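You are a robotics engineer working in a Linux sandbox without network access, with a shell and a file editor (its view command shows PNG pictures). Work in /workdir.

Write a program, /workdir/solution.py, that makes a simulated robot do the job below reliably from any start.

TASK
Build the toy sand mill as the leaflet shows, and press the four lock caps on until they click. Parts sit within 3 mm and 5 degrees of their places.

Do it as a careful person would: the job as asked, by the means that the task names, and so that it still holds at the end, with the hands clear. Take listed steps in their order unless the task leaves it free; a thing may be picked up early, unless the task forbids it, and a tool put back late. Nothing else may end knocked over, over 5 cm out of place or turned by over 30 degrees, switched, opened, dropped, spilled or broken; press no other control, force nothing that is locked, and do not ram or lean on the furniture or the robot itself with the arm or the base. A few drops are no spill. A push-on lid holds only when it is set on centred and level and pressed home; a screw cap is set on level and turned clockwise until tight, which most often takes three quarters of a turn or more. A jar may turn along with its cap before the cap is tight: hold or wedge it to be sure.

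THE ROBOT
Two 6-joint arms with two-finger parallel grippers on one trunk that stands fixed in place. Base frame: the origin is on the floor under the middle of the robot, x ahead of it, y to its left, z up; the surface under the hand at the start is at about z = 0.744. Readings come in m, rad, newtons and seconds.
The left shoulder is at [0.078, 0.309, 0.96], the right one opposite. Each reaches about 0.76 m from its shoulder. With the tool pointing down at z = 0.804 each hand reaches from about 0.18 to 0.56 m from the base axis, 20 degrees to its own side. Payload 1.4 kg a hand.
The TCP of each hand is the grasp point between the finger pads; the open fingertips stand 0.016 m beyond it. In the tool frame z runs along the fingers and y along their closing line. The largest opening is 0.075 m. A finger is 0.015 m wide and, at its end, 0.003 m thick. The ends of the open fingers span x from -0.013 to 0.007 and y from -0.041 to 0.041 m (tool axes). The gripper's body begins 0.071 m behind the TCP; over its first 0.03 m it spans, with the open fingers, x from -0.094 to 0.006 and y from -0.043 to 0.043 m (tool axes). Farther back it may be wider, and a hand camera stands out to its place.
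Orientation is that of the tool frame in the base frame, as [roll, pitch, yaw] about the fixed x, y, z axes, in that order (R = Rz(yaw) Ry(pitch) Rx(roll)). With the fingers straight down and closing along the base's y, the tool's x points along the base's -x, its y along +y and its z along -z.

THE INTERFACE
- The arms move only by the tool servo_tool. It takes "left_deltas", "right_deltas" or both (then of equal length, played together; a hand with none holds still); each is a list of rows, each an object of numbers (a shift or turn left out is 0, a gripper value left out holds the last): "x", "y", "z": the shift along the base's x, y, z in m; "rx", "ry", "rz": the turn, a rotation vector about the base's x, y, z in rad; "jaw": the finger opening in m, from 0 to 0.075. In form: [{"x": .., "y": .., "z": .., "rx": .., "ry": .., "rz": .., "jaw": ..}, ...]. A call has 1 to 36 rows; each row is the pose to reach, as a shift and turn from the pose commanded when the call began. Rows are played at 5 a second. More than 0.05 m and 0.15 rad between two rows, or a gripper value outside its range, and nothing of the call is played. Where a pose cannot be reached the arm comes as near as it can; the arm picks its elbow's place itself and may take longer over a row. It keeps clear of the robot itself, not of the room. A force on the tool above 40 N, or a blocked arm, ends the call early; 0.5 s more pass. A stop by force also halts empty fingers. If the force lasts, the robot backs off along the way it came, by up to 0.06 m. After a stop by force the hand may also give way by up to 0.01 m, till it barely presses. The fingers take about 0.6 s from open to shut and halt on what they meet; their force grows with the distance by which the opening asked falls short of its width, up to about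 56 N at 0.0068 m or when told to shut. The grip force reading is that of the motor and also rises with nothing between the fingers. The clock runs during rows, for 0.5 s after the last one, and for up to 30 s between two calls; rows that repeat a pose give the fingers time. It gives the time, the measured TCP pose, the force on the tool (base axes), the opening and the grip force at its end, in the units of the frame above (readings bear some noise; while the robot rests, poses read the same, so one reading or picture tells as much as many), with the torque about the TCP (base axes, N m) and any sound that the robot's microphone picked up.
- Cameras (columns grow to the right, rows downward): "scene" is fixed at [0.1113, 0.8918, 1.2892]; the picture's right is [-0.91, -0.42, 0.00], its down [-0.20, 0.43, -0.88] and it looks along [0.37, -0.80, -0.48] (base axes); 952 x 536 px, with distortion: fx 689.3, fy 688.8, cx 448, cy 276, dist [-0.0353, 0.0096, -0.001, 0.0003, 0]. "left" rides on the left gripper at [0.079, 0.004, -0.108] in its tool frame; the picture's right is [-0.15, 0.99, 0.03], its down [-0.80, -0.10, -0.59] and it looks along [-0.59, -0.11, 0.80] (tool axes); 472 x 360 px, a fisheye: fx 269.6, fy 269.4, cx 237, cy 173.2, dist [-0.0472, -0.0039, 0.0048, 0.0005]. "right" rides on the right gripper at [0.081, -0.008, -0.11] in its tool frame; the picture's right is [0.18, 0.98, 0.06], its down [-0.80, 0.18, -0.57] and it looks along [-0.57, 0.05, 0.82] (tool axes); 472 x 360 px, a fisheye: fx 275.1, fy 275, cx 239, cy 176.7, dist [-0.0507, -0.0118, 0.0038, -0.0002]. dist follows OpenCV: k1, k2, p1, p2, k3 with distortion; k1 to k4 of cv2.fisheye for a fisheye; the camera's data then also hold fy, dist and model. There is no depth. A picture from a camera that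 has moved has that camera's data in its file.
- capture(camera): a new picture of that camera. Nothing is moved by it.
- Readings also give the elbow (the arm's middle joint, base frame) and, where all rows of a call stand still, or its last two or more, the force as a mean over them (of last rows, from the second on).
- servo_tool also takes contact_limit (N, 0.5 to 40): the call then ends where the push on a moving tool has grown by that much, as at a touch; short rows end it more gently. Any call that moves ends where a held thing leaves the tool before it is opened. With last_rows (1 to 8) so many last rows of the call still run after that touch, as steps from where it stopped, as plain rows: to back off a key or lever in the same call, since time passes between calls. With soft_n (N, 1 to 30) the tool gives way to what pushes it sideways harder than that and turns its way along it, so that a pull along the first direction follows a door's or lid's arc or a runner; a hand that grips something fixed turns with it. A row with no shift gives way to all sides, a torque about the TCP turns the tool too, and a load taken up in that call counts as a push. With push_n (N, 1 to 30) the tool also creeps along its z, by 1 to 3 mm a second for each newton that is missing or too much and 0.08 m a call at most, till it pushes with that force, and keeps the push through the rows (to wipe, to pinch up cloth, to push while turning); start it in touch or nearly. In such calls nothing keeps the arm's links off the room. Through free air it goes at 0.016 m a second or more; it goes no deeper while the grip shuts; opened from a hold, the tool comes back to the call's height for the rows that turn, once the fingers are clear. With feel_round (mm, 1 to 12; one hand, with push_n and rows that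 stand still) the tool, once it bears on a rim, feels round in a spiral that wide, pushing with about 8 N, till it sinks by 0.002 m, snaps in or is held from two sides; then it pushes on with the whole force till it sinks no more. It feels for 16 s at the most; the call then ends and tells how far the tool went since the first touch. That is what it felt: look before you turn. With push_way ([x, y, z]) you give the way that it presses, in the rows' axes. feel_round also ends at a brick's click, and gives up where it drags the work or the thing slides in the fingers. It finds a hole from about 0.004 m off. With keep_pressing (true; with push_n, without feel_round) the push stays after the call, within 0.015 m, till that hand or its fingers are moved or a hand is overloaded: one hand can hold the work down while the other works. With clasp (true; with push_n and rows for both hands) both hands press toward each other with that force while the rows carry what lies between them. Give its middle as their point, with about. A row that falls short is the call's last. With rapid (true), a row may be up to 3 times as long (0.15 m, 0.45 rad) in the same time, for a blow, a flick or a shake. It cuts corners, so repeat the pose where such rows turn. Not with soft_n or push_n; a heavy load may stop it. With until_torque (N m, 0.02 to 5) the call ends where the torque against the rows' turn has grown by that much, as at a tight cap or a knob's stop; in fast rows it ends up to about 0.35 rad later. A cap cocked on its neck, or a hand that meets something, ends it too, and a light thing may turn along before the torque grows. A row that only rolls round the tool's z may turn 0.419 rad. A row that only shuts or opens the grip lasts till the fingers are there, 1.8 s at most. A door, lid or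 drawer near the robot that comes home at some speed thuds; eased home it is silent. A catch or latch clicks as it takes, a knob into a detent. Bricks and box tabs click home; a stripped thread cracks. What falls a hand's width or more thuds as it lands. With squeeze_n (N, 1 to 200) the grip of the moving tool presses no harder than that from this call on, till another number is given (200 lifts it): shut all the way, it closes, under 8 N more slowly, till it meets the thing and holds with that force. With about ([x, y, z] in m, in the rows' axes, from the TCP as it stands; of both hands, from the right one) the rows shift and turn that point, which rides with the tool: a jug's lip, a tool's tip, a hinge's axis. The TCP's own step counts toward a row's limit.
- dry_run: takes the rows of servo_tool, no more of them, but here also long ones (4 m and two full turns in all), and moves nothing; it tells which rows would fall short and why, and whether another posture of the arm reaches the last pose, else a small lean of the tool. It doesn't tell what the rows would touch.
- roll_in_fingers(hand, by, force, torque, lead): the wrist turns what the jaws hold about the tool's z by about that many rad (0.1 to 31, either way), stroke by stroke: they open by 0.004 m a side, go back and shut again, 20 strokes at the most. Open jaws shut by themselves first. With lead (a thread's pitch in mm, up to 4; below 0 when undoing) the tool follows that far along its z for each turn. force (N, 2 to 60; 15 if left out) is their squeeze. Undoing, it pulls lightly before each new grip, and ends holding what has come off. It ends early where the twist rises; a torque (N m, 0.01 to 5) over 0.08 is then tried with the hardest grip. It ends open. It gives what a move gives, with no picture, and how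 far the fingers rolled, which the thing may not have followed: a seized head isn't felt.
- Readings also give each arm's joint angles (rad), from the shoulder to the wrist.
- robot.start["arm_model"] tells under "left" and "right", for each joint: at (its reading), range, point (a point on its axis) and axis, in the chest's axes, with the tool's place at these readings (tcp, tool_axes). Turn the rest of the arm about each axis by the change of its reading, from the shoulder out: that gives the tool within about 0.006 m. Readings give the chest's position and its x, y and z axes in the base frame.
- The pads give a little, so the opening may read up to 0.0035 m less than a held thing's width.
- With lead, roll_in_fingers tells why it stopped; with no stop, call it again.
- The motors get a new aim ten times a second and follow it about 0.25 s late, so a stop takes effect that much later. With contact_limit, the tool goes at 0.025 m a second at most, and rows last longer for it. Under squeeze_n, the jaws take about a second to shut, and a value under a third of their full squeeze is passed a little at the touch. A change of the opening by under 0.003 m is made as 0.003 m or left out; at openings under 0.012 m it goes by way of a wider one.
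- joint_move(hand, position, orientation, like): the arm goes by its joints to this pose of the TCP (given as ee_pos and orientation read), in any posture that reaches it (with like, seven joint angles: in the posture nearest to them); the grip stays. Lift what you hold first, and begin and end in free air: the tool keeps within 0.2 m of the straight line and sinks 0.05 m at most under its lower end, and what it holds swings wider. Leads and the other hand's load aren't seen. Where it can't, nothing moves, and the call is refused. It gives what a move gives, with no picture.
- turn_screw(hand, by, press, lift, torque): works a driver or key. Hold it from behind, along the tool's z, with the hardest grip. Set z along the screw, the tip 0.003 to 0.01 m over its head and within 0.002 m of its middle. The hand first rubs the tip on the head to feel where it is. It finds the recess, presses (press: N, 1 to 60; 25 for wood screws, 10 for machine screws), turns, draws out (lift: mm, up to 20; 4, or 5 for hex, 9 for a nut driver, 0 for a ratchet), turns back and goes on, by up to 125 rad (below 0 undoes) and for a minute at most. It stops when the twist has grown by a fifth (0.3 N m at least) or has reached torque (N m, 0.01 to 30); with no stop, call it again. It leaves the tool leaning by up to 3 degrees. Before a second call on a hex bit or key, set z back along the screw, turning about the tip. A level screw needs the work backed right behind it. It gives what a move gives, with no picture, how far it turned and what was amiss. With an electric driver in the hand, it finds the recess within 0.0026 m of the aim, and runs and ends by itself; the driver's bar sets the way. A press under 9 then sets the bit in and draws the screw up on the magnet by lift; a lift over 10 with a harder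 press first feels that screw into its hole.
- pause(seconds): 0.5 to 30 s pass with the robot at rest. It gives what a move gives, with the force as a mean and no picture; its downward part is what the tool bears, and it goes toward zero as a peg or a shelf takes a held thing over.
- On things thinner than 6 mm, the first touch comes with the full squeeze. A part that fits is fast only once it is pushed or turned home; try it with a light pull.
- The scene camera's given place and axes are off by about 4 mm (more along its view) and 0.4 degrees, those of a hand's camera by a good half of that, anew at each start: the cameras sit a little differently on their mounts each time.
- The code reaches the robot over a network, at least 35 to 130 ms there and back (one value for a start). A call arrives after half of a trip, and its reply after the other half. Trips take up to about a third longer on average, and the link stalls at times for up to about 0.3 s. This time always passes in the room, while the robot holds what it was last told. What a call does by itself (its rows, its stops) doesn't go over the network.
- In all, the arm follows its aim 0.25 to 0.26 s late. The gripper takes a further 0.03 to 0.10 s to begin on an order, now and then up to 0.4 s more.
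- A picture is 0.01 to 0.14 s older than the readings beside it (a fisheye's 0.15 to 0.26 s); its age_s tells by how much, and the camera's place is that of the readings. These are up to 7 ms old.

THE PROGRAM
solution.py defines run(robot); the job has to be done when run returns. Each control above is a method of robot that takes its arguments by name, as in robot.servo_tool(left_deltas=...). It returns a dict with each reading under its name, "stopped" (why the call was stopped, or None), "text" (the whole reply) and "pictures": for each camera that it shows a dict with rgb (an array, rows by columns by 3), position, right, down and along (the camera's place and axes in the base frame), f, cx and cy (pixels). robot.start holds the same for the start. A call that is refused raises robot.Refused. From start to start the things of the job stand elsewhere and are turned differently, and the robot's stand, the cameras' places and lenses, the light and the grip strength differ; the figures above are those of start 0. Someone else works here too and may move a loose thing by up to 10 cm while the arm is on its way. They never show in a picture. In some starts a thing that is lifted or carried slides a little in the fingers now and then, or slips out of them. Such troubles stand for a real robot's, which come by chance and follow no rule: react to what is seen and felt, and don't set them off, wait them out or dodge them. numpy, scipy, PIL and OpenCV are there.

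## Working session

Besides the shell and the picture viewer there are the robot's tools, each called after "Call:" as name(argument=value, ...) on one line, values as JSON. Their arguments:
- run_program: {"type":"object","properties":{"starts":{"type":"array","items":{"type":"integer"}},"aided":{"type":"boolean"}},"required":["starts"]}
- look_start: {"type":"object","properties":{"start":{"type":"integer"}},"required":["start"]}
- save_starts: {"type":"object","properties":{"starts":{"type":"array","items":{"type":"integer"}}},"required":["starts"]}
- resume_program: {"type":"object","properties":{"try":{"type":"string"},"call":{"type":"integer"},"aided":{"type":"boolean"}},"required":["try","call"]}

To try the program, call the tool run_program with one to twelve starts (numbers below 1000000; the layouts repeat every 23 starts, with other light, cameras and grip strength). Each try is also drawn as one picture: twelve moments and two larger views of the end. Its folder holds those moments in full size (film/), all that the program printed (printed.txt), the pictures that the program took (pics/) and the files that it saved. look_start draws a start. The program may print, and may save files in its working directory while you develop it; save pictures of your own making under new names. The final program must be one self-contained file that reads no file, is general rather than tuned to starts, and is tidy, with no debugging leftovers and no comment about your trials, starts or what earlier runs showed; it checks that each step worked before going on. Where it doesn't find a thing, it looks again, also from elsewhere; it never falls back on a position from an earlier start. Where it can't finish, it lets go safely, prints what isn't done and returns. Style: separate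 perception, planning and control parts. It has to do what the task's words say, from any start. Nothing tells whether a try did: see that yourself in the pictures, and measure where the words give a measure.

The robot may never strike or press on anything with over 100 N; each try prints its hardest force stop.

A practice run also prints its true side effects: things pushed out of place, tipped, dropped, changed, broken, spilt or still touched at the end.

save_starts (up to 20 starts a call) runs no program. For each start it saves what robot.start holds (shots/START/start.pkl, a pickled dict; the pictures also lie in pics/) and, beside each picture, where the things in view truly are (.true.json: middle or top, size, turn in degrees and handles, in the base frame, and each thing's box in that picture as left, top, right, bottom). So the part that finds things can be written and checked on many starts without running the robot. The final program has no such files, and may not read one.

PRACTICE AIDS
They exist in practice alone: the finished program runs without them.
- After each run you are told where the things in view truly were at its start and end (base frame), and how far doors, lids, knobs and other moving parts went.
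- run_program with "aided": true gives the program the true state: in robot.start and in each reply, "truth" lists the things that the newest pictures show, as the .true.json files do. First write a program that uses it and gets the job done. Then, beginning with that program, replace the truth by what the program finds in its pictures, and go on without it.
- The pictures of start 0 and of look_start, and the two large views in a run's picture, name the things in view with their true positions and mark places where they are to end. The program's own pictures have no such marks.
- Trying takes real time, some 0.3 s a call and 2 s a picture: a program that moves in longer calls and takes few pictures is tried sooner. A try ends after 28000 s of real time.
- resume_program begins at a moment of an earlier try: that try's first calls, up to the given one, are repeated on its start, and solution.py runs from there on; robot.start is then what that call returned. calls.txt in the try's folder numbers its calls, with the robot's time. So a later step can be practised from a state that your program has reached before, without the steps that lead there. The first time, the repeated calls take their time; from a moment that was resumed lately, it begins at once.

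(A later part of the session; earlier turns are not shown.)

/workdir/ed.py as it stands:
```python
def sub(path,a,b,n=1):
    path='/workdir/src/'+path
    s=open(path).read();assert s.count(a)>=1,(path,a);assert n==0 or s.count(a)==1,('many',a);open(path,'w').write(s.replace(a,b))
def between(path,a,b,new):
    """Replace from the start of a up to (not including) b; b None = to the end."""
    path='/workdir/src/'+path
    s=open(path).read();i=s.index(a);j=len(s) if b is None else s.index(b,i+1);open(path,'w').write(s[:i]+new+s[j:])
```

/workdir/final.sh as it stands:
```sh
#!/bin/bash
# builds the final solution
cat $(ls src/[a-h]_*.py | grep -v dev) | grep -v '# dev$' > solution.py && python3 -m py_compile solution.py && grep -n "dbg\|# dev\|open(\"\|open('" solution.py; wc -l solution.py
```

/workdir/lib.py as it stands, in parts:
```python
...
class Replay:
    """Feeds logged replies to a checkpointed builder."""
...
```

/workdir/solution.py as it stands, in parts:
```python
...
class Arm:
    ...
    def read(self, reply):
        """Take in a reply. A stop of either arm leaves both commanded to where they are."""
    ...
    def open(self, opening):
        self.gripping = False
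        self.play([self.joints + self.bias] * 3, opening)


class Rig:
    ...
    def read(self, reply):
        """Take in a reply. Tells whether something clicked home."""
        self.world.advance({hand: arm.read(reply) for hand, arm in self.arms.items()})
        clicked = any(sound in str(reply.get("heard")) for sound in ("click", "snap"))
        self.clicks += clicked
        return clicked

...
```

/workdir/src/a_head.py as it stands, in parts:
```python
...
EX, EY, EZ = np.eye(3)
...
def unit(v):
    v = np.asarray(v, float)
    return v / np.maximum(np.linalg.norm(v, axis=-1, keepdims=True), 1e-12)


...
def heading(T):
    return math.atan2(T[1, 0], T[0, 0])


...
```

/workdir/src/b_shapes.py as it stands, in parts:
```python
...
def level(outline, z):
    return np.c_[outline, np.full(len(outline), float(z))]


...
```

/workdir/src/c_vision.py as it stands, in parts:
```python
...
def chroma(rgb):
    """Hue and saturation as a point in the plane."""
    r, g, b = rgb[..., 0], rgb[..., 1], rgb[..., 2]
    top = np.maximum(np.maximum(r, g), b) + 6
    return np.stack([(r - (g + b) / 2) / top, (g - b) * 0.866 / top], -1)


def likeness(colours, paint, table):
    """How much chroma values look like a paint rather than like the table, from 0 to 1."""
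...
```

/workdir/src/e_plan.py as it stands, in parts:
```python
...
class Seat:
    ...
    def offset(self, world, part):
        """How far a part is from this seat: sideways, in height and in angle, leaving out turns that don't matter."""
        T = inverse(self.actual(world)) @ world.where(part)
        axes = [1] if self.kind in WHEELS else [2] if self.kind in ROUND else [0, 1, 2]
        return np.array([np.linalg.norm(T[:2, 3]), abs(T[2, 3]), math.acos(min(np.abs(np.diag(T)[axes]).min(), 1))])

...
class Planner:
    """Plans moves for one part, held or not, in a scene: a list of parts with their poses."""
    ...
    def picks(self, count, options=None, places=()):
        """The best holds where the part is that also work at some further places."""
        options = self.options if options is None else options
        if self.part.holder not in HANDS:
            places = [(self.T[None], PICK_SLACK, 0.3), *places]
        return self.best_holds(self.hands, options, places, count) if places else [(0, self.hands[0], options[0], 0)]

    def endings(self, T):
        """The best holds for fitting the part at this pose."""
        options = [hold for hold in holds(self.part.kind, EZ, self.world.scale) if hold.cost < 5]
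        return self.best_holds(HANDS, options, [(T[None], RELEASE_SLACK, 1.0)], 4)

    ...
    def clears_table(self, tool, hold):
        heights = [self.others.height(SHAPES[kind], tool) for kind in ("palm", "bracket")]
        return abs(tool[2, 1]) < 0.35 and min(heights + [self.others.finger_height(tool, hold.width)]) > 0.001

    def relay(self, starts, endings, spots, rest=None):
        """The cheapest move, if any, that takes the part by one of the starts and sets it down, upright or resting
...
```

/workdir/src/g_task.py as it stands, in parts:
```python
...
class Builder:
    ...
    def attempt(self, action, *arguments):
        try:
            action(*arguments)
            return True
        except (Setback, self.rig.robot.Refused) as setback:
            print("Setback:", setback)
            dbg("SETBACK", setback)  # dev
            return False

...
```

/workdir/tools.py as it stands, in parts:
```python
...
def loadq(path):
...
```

```bash
cd /workdir && for r in 1147 1057; do echo == $r; grep -n -B14 -A8 "sit right" runs/033_start$r/dbg.txt | cut -c1-200 | grep -v settle; done
```

```text
== 1147
175-      pic 80 scene tall 21/0.66 base 41/0.94 short 21/0.95
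176-   seen [ 0.5 -1.1  1.9 -2.  -2.1 -1.9]
181-      pic 81 left tall 151/0.88 base 50/0.95 short 15/1.00
182-      pic 82 scene tall 21/0.71 base 42/0.93 short 21/0.95
183-   seen [ 0.2 -1.   1.6 -1.7  0.   1. ]
184-   in [ -0.3   0.1  -1.7  -8.4 -10.9  -6.2] [-1.6  0.   0.2]
185-   push 5 [ -0.2  -0.1  -0.4  -8.1 -11.5  -6.3] [0.4 0.4 2.4]
186-      pic 83 left tall 141/1.00 base 54/0.98 short 0/0.00
187-      pic 84 scene tall 25/0.64 base 42/0.92 short 18/1.00
188-   RESULT [ 0.4  3.4  0.8 11.6 -1.6  0.2] [3.3 0.6 0.7]
189:SETBACK the tall side frame doesn't seem to sit right
190-      pic 85 left base 48/1.00 tall 109/0.94 tall 93/0.99 short 38/0.98 short 39/0.99 big 111/0.48
191-      pic 86 scene base 42/0.92 tall 25/0.68 tall 7/1.00 short 17/0.96 short 12/1.00 big 21/0.56
192-      pic 87 right base 96/0.84 tall 114/0.95 tall 118/0.93 short 45/0.96 short 47/0.98 big 62/0.46
193-      pic 88 scene base 40/0.91 tall 58/0.95 tall 60/0.97 short 18/0.96 short 31/0.90 big 33/0.54
194-   INSPECT gone [] [('short', array([0.3, 0. , 0.3])), ('short', array([0.2, 0.1, 0.4])), ('big', array([0.9, 0. , 0.4])), ('tall', array([0.9, 0.4, 0.4]))]
195-MOVE small left tilt 20 width 33 fit cost 1.2 [516.3 392.5 767. ] -> [398.7  20.6 863.2] call 218 wall 493 cpu 48
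196-      pic 89 left small 151/0.92
197-      pic 90 left small 168/0.98
--
363-      pic 158 scene hopper 0/0.00 base 50/0.98 deck 38/0.84
364-   seen [-0.8  0.6 -0.5  1.2  9.9 36.6]
365-   in [  0.4   0.5  -1.1  20.2 -25.3  60.5] [-2.5 -1.7 -0.9]
370-      regain hopper   0.72 -> 0.00 [  3.4  -2.5 -18.4 220.1 380.4 -95. ]
371-      pic 159 right hopper 82/0.72 base 36/0.97 deck 111/0.97
372-      pic 160 scene hopper 0/0.00 base 50/0.98 deck 38/0.81
373-   seen [ -0.6   0.2  -0.1  17.8 -21.8  61.2]
374-      pic 161 right hopper 107/0.60 base 23/1.00 deck 78/0.97
375-      pic 162 scene hopper 32/0.58 base 50/0.98 deck 39/0.83
376-   RESULT [  1.5   4.5  -3.6  50.1   1.5 -51.7] [4.2 3.2 2.9]
377:SETBACK the sand hopper doesn't seem to sit right
378-      pic 163 right base 49/0.98 tall 1/0.08 tall 110/0.89 short 1/0.03 short 69/0.94 hopper 59/0.75 big 24/0.58 small 13/0.84 deck 85/1.00 cap 7/0.86 cap 14/1.00 cap 29/1.00 cap 28/1.00
379-      pic 164 scene base 50/0.98 tall 29/0.83 tall 50/0.92 short 18/0.94 short 31/0.87 hopper 32/0.65 big 30/0.50 small 15/0.45 deck 40/0.88 cap 10/1.00 cap 0/0.00 cap 8/1.00 cap 11/1.00
380-      pic 165 right base 44/0.97 tall 42/0.97 tall 41/0.90 short 19/1.00 short 38/0.87 hopper 68/0.83 big 42/0.25 small 10/0.77 deck 82/0.78 cap 30/1.00 cap 18/1.00 cap 0/0.00 cap 28/1.00
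381-      pic 166 scene base 48/0.98 tall 29/0.83 tall 47/0.94 short 18/0.94 short 32/0.88 hopper 26/0.56 big 30/0.45 small 16/0.39 deck 35/0.86 cap 10/1.00 cap 0/0.00 cap 4/1.00 cap 11/1.00
382-   INSPECT gone [] [('short', array([0.2, 0. , 0.3])), ('short', array([0.4, 0. , 0.4])), ('big', array([1.1, 0.4, 0.4])), ('tall', array([0.1, 0.2, 0.2])), ('tall', array([0.3, 0.4, 0.3])), ('sma
383-MOVE sieve right tilt 20 width 16 fit cost 0.3 [ 404.1 -278.3  742.1] -> [398.7  21.2 950.8] call 415 wall 954 cpu 80
384-      pic 167 right sieve 100/1.00
385-      pic 168 right sieve 101/1.00
--
397-      pic 174 scene sieve 64/1.00 base 50/0.98 hopper 15/0.69
398-   seen [-0.6 -0.6 -0.9 -1.  -3.5 10.6]
399-   in [  0.8   1.3  -1.8  12.7 -17.8  10. ] [-0.8 -1.8  0.7]
404-      pic 175 right sieve 103/1.00 base 32/0.94 hopper 100/0.60
405-      pic 176 scene sieve 52/1.00 base 50/0.98 hopper 16/0.65
406-   seen [  0.9  -0.2  -1.    9.3 -15.5  14.1]
407-      votes 26.661822509483045
408-      pic 177 right sieve 127/1.00 base 20/0.95 hopper 119/0.61
409-      pic 178 scene sieve 59/1.00 base 50/0.98 hopper 16/0.74
410-   RESULT [  -2.1    0.5    1.3   11.3   77.5 -617.9] [2.  3.3 4.4]
411:SETBACK the hopper sieve doesn't seem to sit right
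412-      votes 29.4978815265531
413-      pic 179 left base 15/1.00 tall 36/1.00 tall 33/1.00 short 1/1.00 short 8/0.75 hopper 37/0.81 sieve 91/1.00 big 65/0.57 small 22/0.46 deck 72/0.94 cap 3/0.67 cap 24/0.96 cap 24/1.00 cap 5/1.0
414-      pic 180 scene base 50/0.98 tall 14/1.00 tall 9/1.00 short 17/0.94 short 15/0.93 hopper 10/0.80 sieve 56/1.00 big 23/0.56 small 0/0.00 deck 8/0.64 cap 10/0.80 cap 0/0.00 cap 0/0.00 cap 0/0.00
415-      votes 107.57846298769073
416-      pic 181 right base 24/0.96 tall 52/0.85 tall 46/0.92 short 5/0.80 short 25/0.96 hopper 28/0.50 sieve 54/1.00 big 48/0.23 small 34/0.43 deck 51/0.90 cap 26/1.00 cap 18/1.00 cap 2/1.00 cap 25/
417-      pic 182 scene base 46/0.98 tall 29/0.83 tall 48/0.94 short 18/0.94 short 32/0.88 hopper 16/0.45 sieve 58/1.00 big 30/0.52 small 16/0.33 deck 36/0.77 cap 10/1.00 cap 0/0.00 cap 4/1.00 cap 11/
418-   INSPECT gone ['small'] [('short', array([0.2, 0. , 0.3])), ('short', array([0.4, 0. , 0.4])), ('big', array([1.1, 0.4, 0.4])), ('tall', array([0.1, 0.1, 0.2])), ('tall', array([0.3, 0.4, 0.3]))
419-MOVE sieve left tilt 20 width 16 fit cost 0.2 [396.8  20.7 953.5] -> [398.6  19.8 950.3] call 455 wall 1019 cpu 83
== 1057
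351-      pic 166 scene sieve 56/1.00 base 64/0.98 hopper 13/0.77
352-   seen [  0.5   0.6   1.5   0.2 -13.4  -9.3]
353-   in [  0.4   0.6  -0.8  13.5  -8.1 -59. ] [-2.7 -3.2 -1.8]
358-      pic 167 right sieve 76/1.00 base 4/0.82 hopper 86/0.90
359-      pic 168 scene sieve 37/1.00 base 64/0.98 hopper 18/0.67
360-   seen [  0.6   0.4   0.5  13.   -5.2 -80.9]
361-      votes 5.971133459303019
362-      pic 169 right sieve 106/1.00 base 0/0.00 hopper 105/0.96
363-      pic 170 scene sieve 41/1.00 base 64/0.98 hopper 19/0.79
364-   RESULT [ -1.5  -2.8   3.9 -84.3 101.  265.9] [1.8 3.3 7.5]
365:SETBACK the hopper sieve doesn't seem to sit right
366-      votes -55.07780767058557
367-      pic 171 left base 41/1.00 tall 88/0.95 tall 0/0.00 short 2/1.00 short 46/0.94 hopper 34/0.94 sieve 81/1.00 big 16/0.88 small 9/0.89 deck 72/0.73 cap 24/1.00 cap 2/0.00 cap 23/0.96 cap 14/0.9
368-      pic 172 scene base 64/1.00 tall 2/1.00 tall 71/0.99 short 57/0.84 short 0/0.00 hopper 18/0.83 sieve 37/1.00 big 9/0.78 small 9/0.63 deck 30/0.64 cap 7/0.57 cap 9/1.00 cap 5/1.00 cap 9/1.00
369-      votes -77.85313077912542
370-      pic 173 right base 44/1.00 tall 0/0.00 tall 95/0.93 short 49/0.75 short 1/0.00 hopper 55/0.87 sieve 77/1.00 big 11/0.73 small 8/1.00 deck 70/0.90 cap 10/0.70 cap 24/1.00 cap 11/0.84 cap 24/1
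371-      pic 174 scene base 64/0.98 tall 3/0.67 tall 70/1.00 short 57/0.87 short 0/0.00 hopper 18/0.83 sieve 37/1.00 big 9/0.78 small 9/0.63 deck 30/0.62 cap 7/0.57 cap 10/1.00 cap 5/1.00 cap 10/1.00
372-   INSPECT gone [] [('short', array([0.2, 0.1, 0.3])), ('short', array([0.3, 0.1, 0.1])), ('big', array([0.5, 0.2, 0.4])), ('tall', array([0.5, 0.2, 0.4])), ('tall', array([0.5, 0. , 0.2])), ('sma
373-MOVE hopper left tilt 21 width 2 fit cost 4.7 [332.  110.7 893.1] -> [332.8 114.  892.3] call 412 wall 948 cpu 91
```

```bash
cd /workdir && sed -n '372p' runs/033_start1057/dbg.txt | cut -c200-; sed -n '373,420p' runs/033_start1057/dbg.txt | grep -v settle | cut -c1-180; ls runs/033_start1147 | head -20; cat > t105.py <<'EOF'
from lib import *
run=sys.argv[1];L=loadq(f'runs/{run}/log.pkl')
caps=[(kw['camera'],o['pictures'][kw['camera']]) for n,kw,o in L if n=='capture']
ck=sorted(int(os.path.basename(f)[:-4]) for f in glob.glob(f'runs/{run}/ck/*.pkl'))
r=Replay(run,ck[-1]);tints={k:np.median(v,0) for k,v in r.w.tints.items()};print(tints,{k:np.std(v,0) for k,v in r.w.tints.items()})
rows=[]
for i in map(int,sys.argv[2:]):
    c,d=caps[i];rgb=cv2.imdecode(d['rgb'],1)
    if c=='scene': rgb=cv2.resize(rgb[170:350,330:566],(472,360),interpolation=cv2.INTER_CUBIC)
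    ch=chroma(rgb.astype(np.float32))
    ims=[rgb[...,::-1]]+[np.dstack([(255*likeness(ch,p,tints[c])).astype(np.uint8)]*3) for p in('yellow','orange')]
    rows.append(np.hstack(ims))
cv2.imwrite('v/a.jpg',np.vstack(rows))
EOF
python3 t105.py 033_start1147 82 84 158 163
```

```text
, array([0.8, 0.3, 0.8])), ('deck', array([1. , 0.4, 0.8])), ('cap', array([0.3, 0.2, 0.5])), ('cap', array([0.3, 0.2, 0.5])), ('cap', array([0.2, 0.1, 1.5])), ('cap', array([0.3, 0. , 2. ])), ('hopper', array([3.4, 0.8, 1.7]))]
MOVE hopper left tilt 21 width 2 fit cost 4.7 [332.  110.7 893.1] -> [332.8 114.  892.3] call 412 wall 948 cpu 91
      votes -81.13338523269158
      pic 175 left hopper 105/0.79
      votes -99.43036554069568
      pic 176 left hopper 91/0.81
   seen [-0.1 -1.3 -2.4  2.7 -3.  -3.2]
   gap 1.4 of 2.0
      regain hopper   0.77 -> 0.00 [   4.1    1.5   21.2  -82.    39.1 -166. ]
      pic 177 left hopper 113/0.77
      pic 178 scene hopper 43/0.82
   in hand [  7.5   2.8  -1.1 -43.8  75.6  34.4] gap 1.3
      regain hopper   0.80 -> 0.84 [ -0.3  -0.7   0.2   9.6 -11.3  -4. ]
      pic 179 left hopper 92/0.80 base 11/1.00 deck 44/0.91
      pic 180 scene hopper 31/0.72 base 64/1.00 deck 31/0.62
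      pic 181 left hopper 112/0.88 base 14/1.00 deck 55/0.78
      pic 182 scene hopper 45/0.61 base 64/1.00 deck 31/0.61
   seen [ -0.4  -0.6   0.6  -2.   -7.8 -17.5]
   in [  0.2  -1.1  -1.5   1.7  -8.6 -30. ] [ 0.5 -0.8  0.9]
      pic 183 left hopper 131/0.96 base 1/1.00 deck 93/0.76
      pic 184 scene hopper 29/1.00 base 64/1.00 deck 31/0.57
   seen [ -0.    0.2   0.5   7.6 -14.5 -38.9]
      votes -115.90602586479235
      pic 185 left hopper 104/0.95 base 11/1.00 deck 44/0.83
      pic 186 scene hopper 19/0.79 base 64/1.00 deck 31/0.59
   RESULT [-0.6  0.5  0.2  8.2 21.6 34.7] [1.3 0.7 1.3]
MOVE sieve left tilt 20 width 16 fit cost 0.3 [331.5 113.4 940.1] -> [332.7 113.6 939.7] call 441 wall 1030 cpu 97
      votes -157.681958051091
      pic 187 left sieve 117/1.00
      votes -204.3997065484491
      pic 188 left sieve 96/1.00
   seen [-0.6 -0.9 -2.  -4.6 -4.3 -2.1]
   gap 14.0 of 15.7
      pic 189 left sieve 88/0.98
      pic 190 scene sieve 0/0.00
   in hand [  0.1   0.1   0.2  -4.  -18.4   3.3] gap 14.0
      pic 191 left sieve 88/0.99 base 0/0.00 hopper 64/0.95
      pic 192 scene sieve 0/0.00 base 64/1.00 hopper 33/0.91
      pic 193 left sieve 105/1.00 base 0/0.00 hopper 64/0.94
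      pic 194 scene sieve 46/1.00 base 64/1.00 hopper 17/0.79
   seen [-1.  -0.2 -1.2  5.5  1.2  0.2]
   in [ -0.5  -0.2  -2.1  -9.5 -22.  -11.9] [-1.5  0.9  0. ]
calls.txt
ck
dbg.txt
film
film.png
log.pkl
o
pics
printed.txt
solution.py
{'scene': array([0.3, 0.4], dtype=float32), 'right': array([0.3, 0.3], dtype=float32), 'left': array([0.3, 0.3], dtype=float32)} {'scene': array([0., 0.], dtype=float32), 'right': array([0.1, 0.1], dtype=float32), 'left': array([0., 0.], dtype=float32)}
```

View /workdir/v/a.jpg

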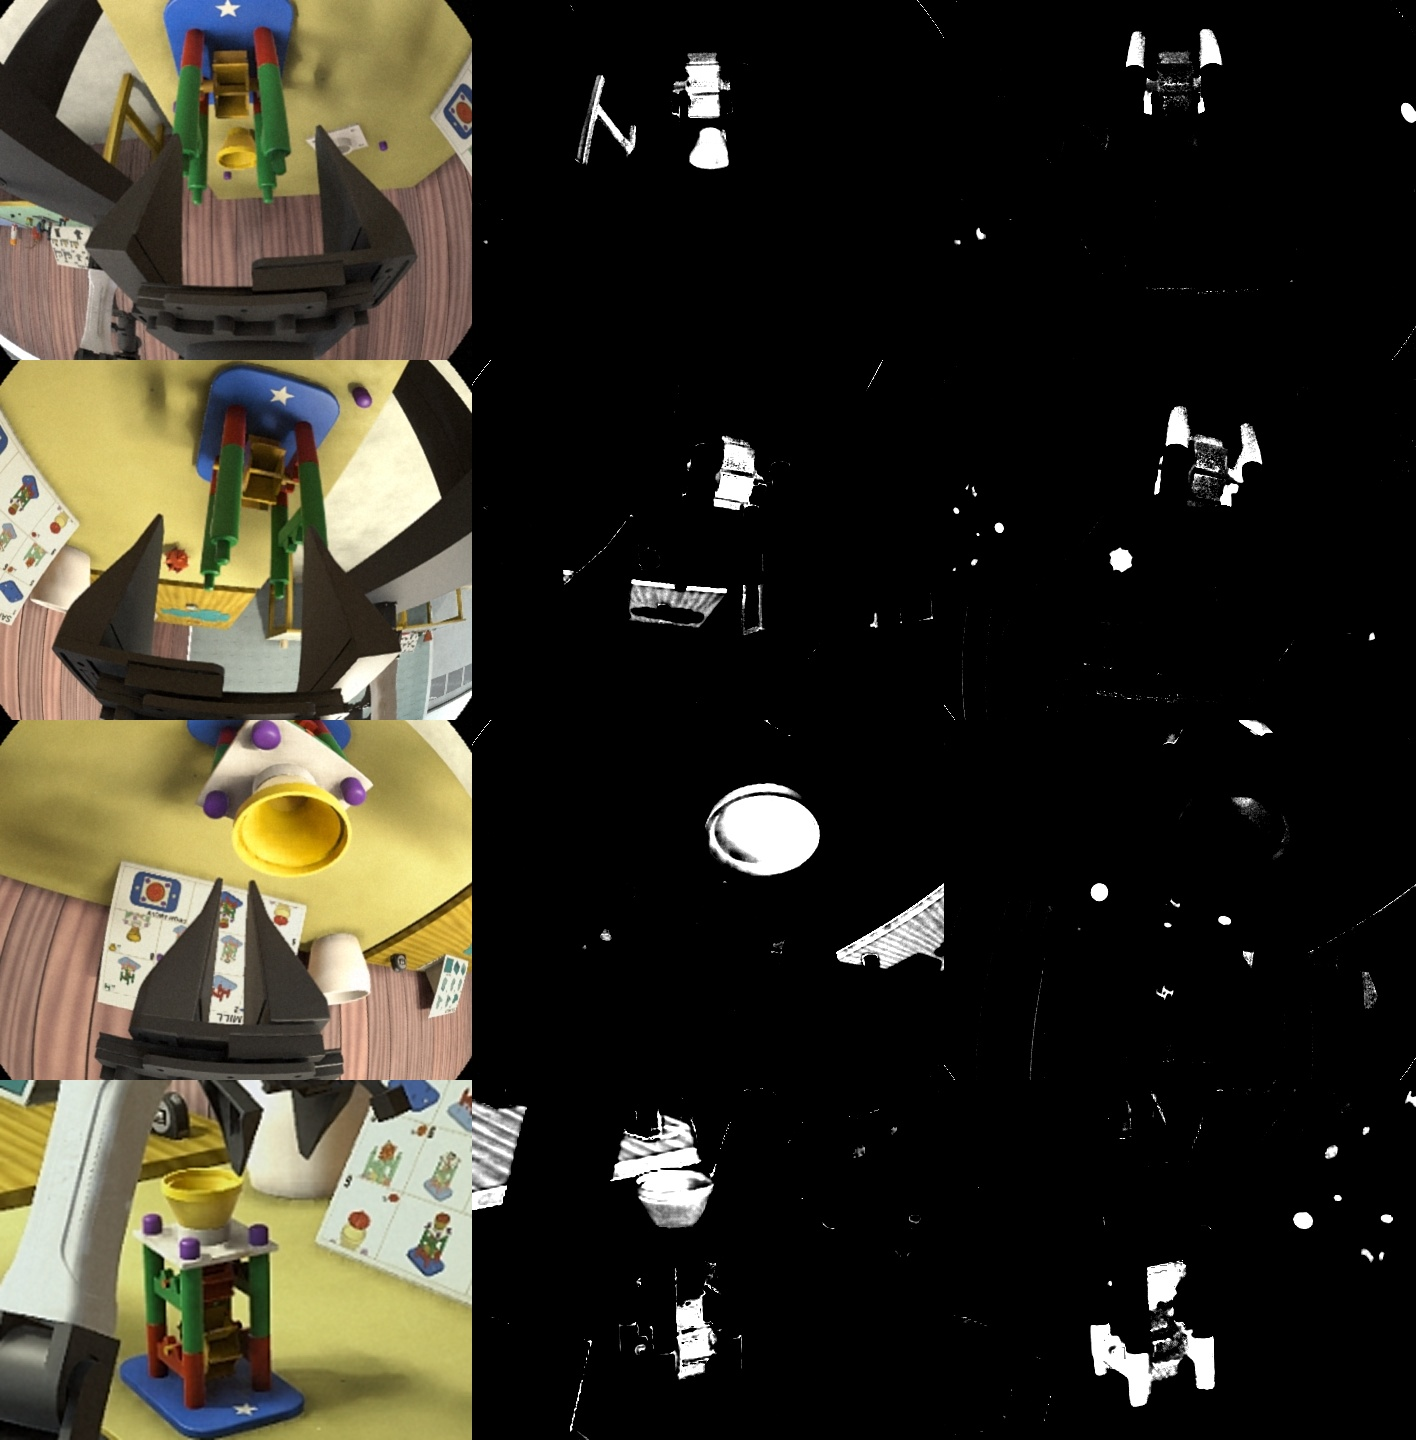

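```bash
cd /workdir && python3 - <<'EOF'
from ed import *
sub('g_task.py','except (Setback, self.rig.robot.Refused) as setback:','except (Setback, self.rig.robot.Refused, np.linalg.LinAlgError) as setback:')
EOF
./final.sh && cp solution.py bak/solution_034.py && rm -rf bak/src_025 && cp -r src bak/src_034 && awk '{ if (length($0)>124) c++ } END {print c+0, "long lines"}' solution.py; python3 -m pyflakes solution.py 2>&1 | head; grep -n "while " solution.py; grep -n "print(" solution.py; grep -n -i "start [0-9]\|layout\|trial\|truth\|pickle\|TODO" solution.py; sed -n 1,60p solution.py; python3 - <<'EOF'
import ast,re,collections
s=open('/workdir/solution.py').read();t=ast.parse(s)
names=[n.name for n in ast.walk(t) if isinstance(n,(ast.FunctionDef,ast.ClassDef))]+[n.id for n in ast.walk(t) if isinstance(n,ast.Name) and isinstance(n.ctx,ast.Store) and n.id.isupper()]
print('unused',[n for n in set(names) if len(re.findall(r'\b'+n+r'\b',s))<2])
EOF
```

```text
2731 solution.py
4 long lines
python3.13: No module named pyflakes
1650:        while T[2, 3] < height - 0.01:
2385:        while lookouts:
2625:            print("Setback:", setback)
2723:        print("Not fitted: " + ", ".join(undone) if undone else "The sand mill is built, and all four caps clicked.")
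2725:            print("May not sit exactly in place: " + ", ".join(doubtful))
import collections
import functools
import itertools
import math

import cv2
import numpy as np
from scipy import ndimage
from scipy.spatial import ConvexHull, cKDTree
from scipy.spatial.transform import Rotation

# ======================================================================================
# Geometry and arm kinematics
# ======================================================================================

EX, EY, EZ = np.eye(3)
HANDS = ("left", "right")


def unit(v):
    v = np.asarray(v, float)
    return v / np.maximum(np.linalg.norm(v, axis=-1, keepdims=True), 1e-12)


def rot(vector):
    return cv2.Rodrigues(np.asarray(vector, float))[0]


def rotvec(matrix):
    return Rotation.from_matrix(matrix).as_rotvec()


def pose(position=(0, 0, 0), turn=None):
    T = np.eye(4)
    T[:3, 3] = position
    if turn is not None:
        T[:3, :3] = turn
    return T


def inverse(T):
    return pose(-T[:3, :3].T @ T[:3, 3], T[:3, :3].T)


def apply(T, points):
    return np.asarray(points, float) @ T[:3, :3].T + T[:3, 3]


def shifted(T, shift):
    return pose(T[:3, 3] + shift, T[:3, :3])


def difference(A, B):
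    """Shift and turn, in the outer frame's axes, that take pose B to pose A."""
    return np.r_[A[:3, 3] - B[:3, 3], rotvec(A[:3, :3] @ B[:3, :3].T)]


def apart(A, B):
    """The distance between two poses; a turn counts as the way it takes at a part's size."""
    return np.linalg.norm(difference(A, B) * [1, 1, 1, 0.05, 0.05, 0.05])
unused ['__matmul__', 'heading']
```

```bash
cd /workdir && grep -n -A3 "^def heading" src/a_head.py; sed -n 1640,1660p solution.py; awk 'length($0)>122 {print FILENAME":"FNR": "$0}' $(ls src/[a-h]_*.py | grep -v dev) | grep -v '# dev$'; grep -n "heading" src/x_*.py lib.py | cut -c1-80
```

```text
90:def heading(T):
91-    return math.atan2(T[1, 0], T[0, 0])
92-
93-

    def room(q):
        tool = arm.tool(q).T
        rooms = [obstacles.room(hand, tool, opening, q), tool[2, 3] - (0.02 if load else 0.11) - obstacles.table]
        for shape, T in load:
            rooms += [obstacles.distance(shape, tool @ T, world.scale), obstacles.height(shape, tool @ T, world.scale)]
        return min(rooms)

    def rise(q, height):
        way, T = [q], arm.kin.forward(q)
        while T[2, 3] < height - 0.01:
            T = shifted(T, 0.02 * EZ)
            way.append(arm.kin.nearest(T))
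        return way

    options = []
    lowest = min(arm.kin.forward(q)[2, 3] for q in (start, goal))
    for height in np.arange(lowest, max(lowest, obstacles.table + 0.36) + 0.01, 0.04):
        up, down = rise(start, height), rise(goal, height)[::-1]
        across = joint_line(up[-1], down[0])
        options.append((min(room(q) for q in [up[-1]] + across), up, across, down))
src/b_shapes.py:97:                 points.append(np.array([(i, j, n - i - j) for i in range(n + 1) for j in range(n + 1 - i)]) @ triangle / n)
src/b_shapes.py:200:                + [pose(MM * spot, rot(0.11 * unit(np.cross(spot, EZ)))) for spot in level(circle(1.8, 12), LEDGE_HEIGHT + 3.2)])
src/d_world.py:700:         turns = Rotation.from_rotvec(0.3 * steps[..., 3:].reshape(-1, 3)).as_matrix().reshape(-1, brood, 3, 3) @ turns[:, None]
src/d_world.py:760:         world.replay(sorted(pictures, key=lambda p: (p.name != "scene", p.name not in aligned)), 0.1 if calibrated else 1.0)
src/e_plan.py:46:         return bool(np.all(self.offset(world, part) < (self.WHEEL_TOLERANCES if self.kind in WHEELS else self.TOLERANCES)))
src/e_plan.py:171:             views.append((6 * extra + abs(tilt - 0.3) + 0.5 * (hand in parked) + 2 * blocked, hand, T, turn @ [-0.4, 0, 0.9]))
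src/e_plan.py:182: Handle = collections.namedtuple("Handle", "point axis is_round width overlap cost skews room", defaults=[(0,), PICK_SLACK])
src/e_plan.py:397:             yield lean, rest, [hold for hold in options if self.clears_table(rest @ hold.seated, hold) and self.fits(hold)]
src/e_plan.py:468:         crowding = np.maximum(0.045 - gaps, 0) * 20 + np.maximum(0.16 + radius - to_mill, 0) * 10 + to_mill + 150 * outside
src/e_plan.py:555:             return Planner(world, part, scene + mill).relay(planner.picks(4), Planner(world, part, mill).endings(goal), spots)
lib.py:17:        A.append(complex(*T[:2,3]));B.append(complex(*t[:2,3]));Y.appe
```

```bash
cd /workdir && python3 - <<'EOF'
from ed import *
sub('a_head.py','''def heading(T):
    return math.atan2(T[1, 0], T[0, 0])


''','')
s=open('lib.py').read().replace("KIND={","def heading(T): return math.atan2(T[1, 0], T[0, 0])\nKIND={",1);open('lib.py','w').write(s)
sub('b_shapes.py','''points.append(np.array([(i, j, n - i - j) for i in range(n + 1) for j in range(n + 1 - i)]) @ triangle / n)''','''points.append(np.array([(i, j, n - i - j) for i in range(n + 1)
                                        for j in range(n + 1 - i)]) @ triangle / n)''')
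sub('b_shapes.py','''unit(np.cross(spot, EZ)))) for spot in level(''','''unit(np.cross(spot, EZ))))
                  for spot in level(''')
sub('d_world.py','''turns = Rotation.from_rotvec(0.3 * steps[..., 3:].reshape(-1, 3)).as_matrix().reshape(-1, brood, 3, 3) @ turns[:, None]''','''turns = (Rotation.from_rotvec(0.3 * steps[..., 3:].reshape(-1, 3)).as_matrix().reshape(-1, brood, 3, 3)
                 @ turns[:, None])''')
sub('d_world.py','''p.name not in aligned)), 0.1 if calibrated else 1.0)''','''p.name not in aligned)),
                     0.1 if calibrated else 1.0)''')
sub('e_plan.py','''self.offset(world, part) < (self.WHEEL''','''self.offset(world, part)
                           < (self.WHEEL''')
sub('e_plan.py','''+ 2 * blocked, hand, T,''','''+ 2 * blocked,
                          hand, T,''')
sub('e_plan.py','''cost skews room", defaults''','''cost skews room",
                                defaults''')
sub('e_plan.py','''[hold for hold in options if self.clears_table(rest''','''[hold for hold in options
                               if self.clears_table(rest''')
sub('e_plan.py','''crowding = np.maximum(0.045 - gaps, 0) * 20 + np.maximum(0.16 + radius - to_mill, 0) * 10 + to_mill + 150 * outside''','''crowding = (np.maximum(0.045 - gaps, 0) * 20 + np.maximum(0.16 + radius - to_mill, 0) * 10
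                    + to_mill + 150 * outside)''')
sub('e_plan.py','''.relay(planner.picks(4), Planner(world, part, mill).endings(goal), spots)''','''.relay(
                planner.picks(4), Planner(world, part, mill).endings(goal), spots)''')
EOF
./final.sh && python3 - <<'EOF'
import ast
a=ast.parse(open('/workdir/bak/solution_034.py').read());b=ast.parse(open('/workdir/solution.py').read())
a.body=[n for n in a.body if getattr(n,'name','')!='heading']
print(ast.dump(a)==ast.dump(b))
EOF
cp solution.py bak/solution_034.py; rm -rf bak/src_034; cp -r src bak/src_034; md5sum solution.py
```

```text
2737 solution.py
True
a11eba6cf2f22c84d79c09377c65351b  solution.py
```

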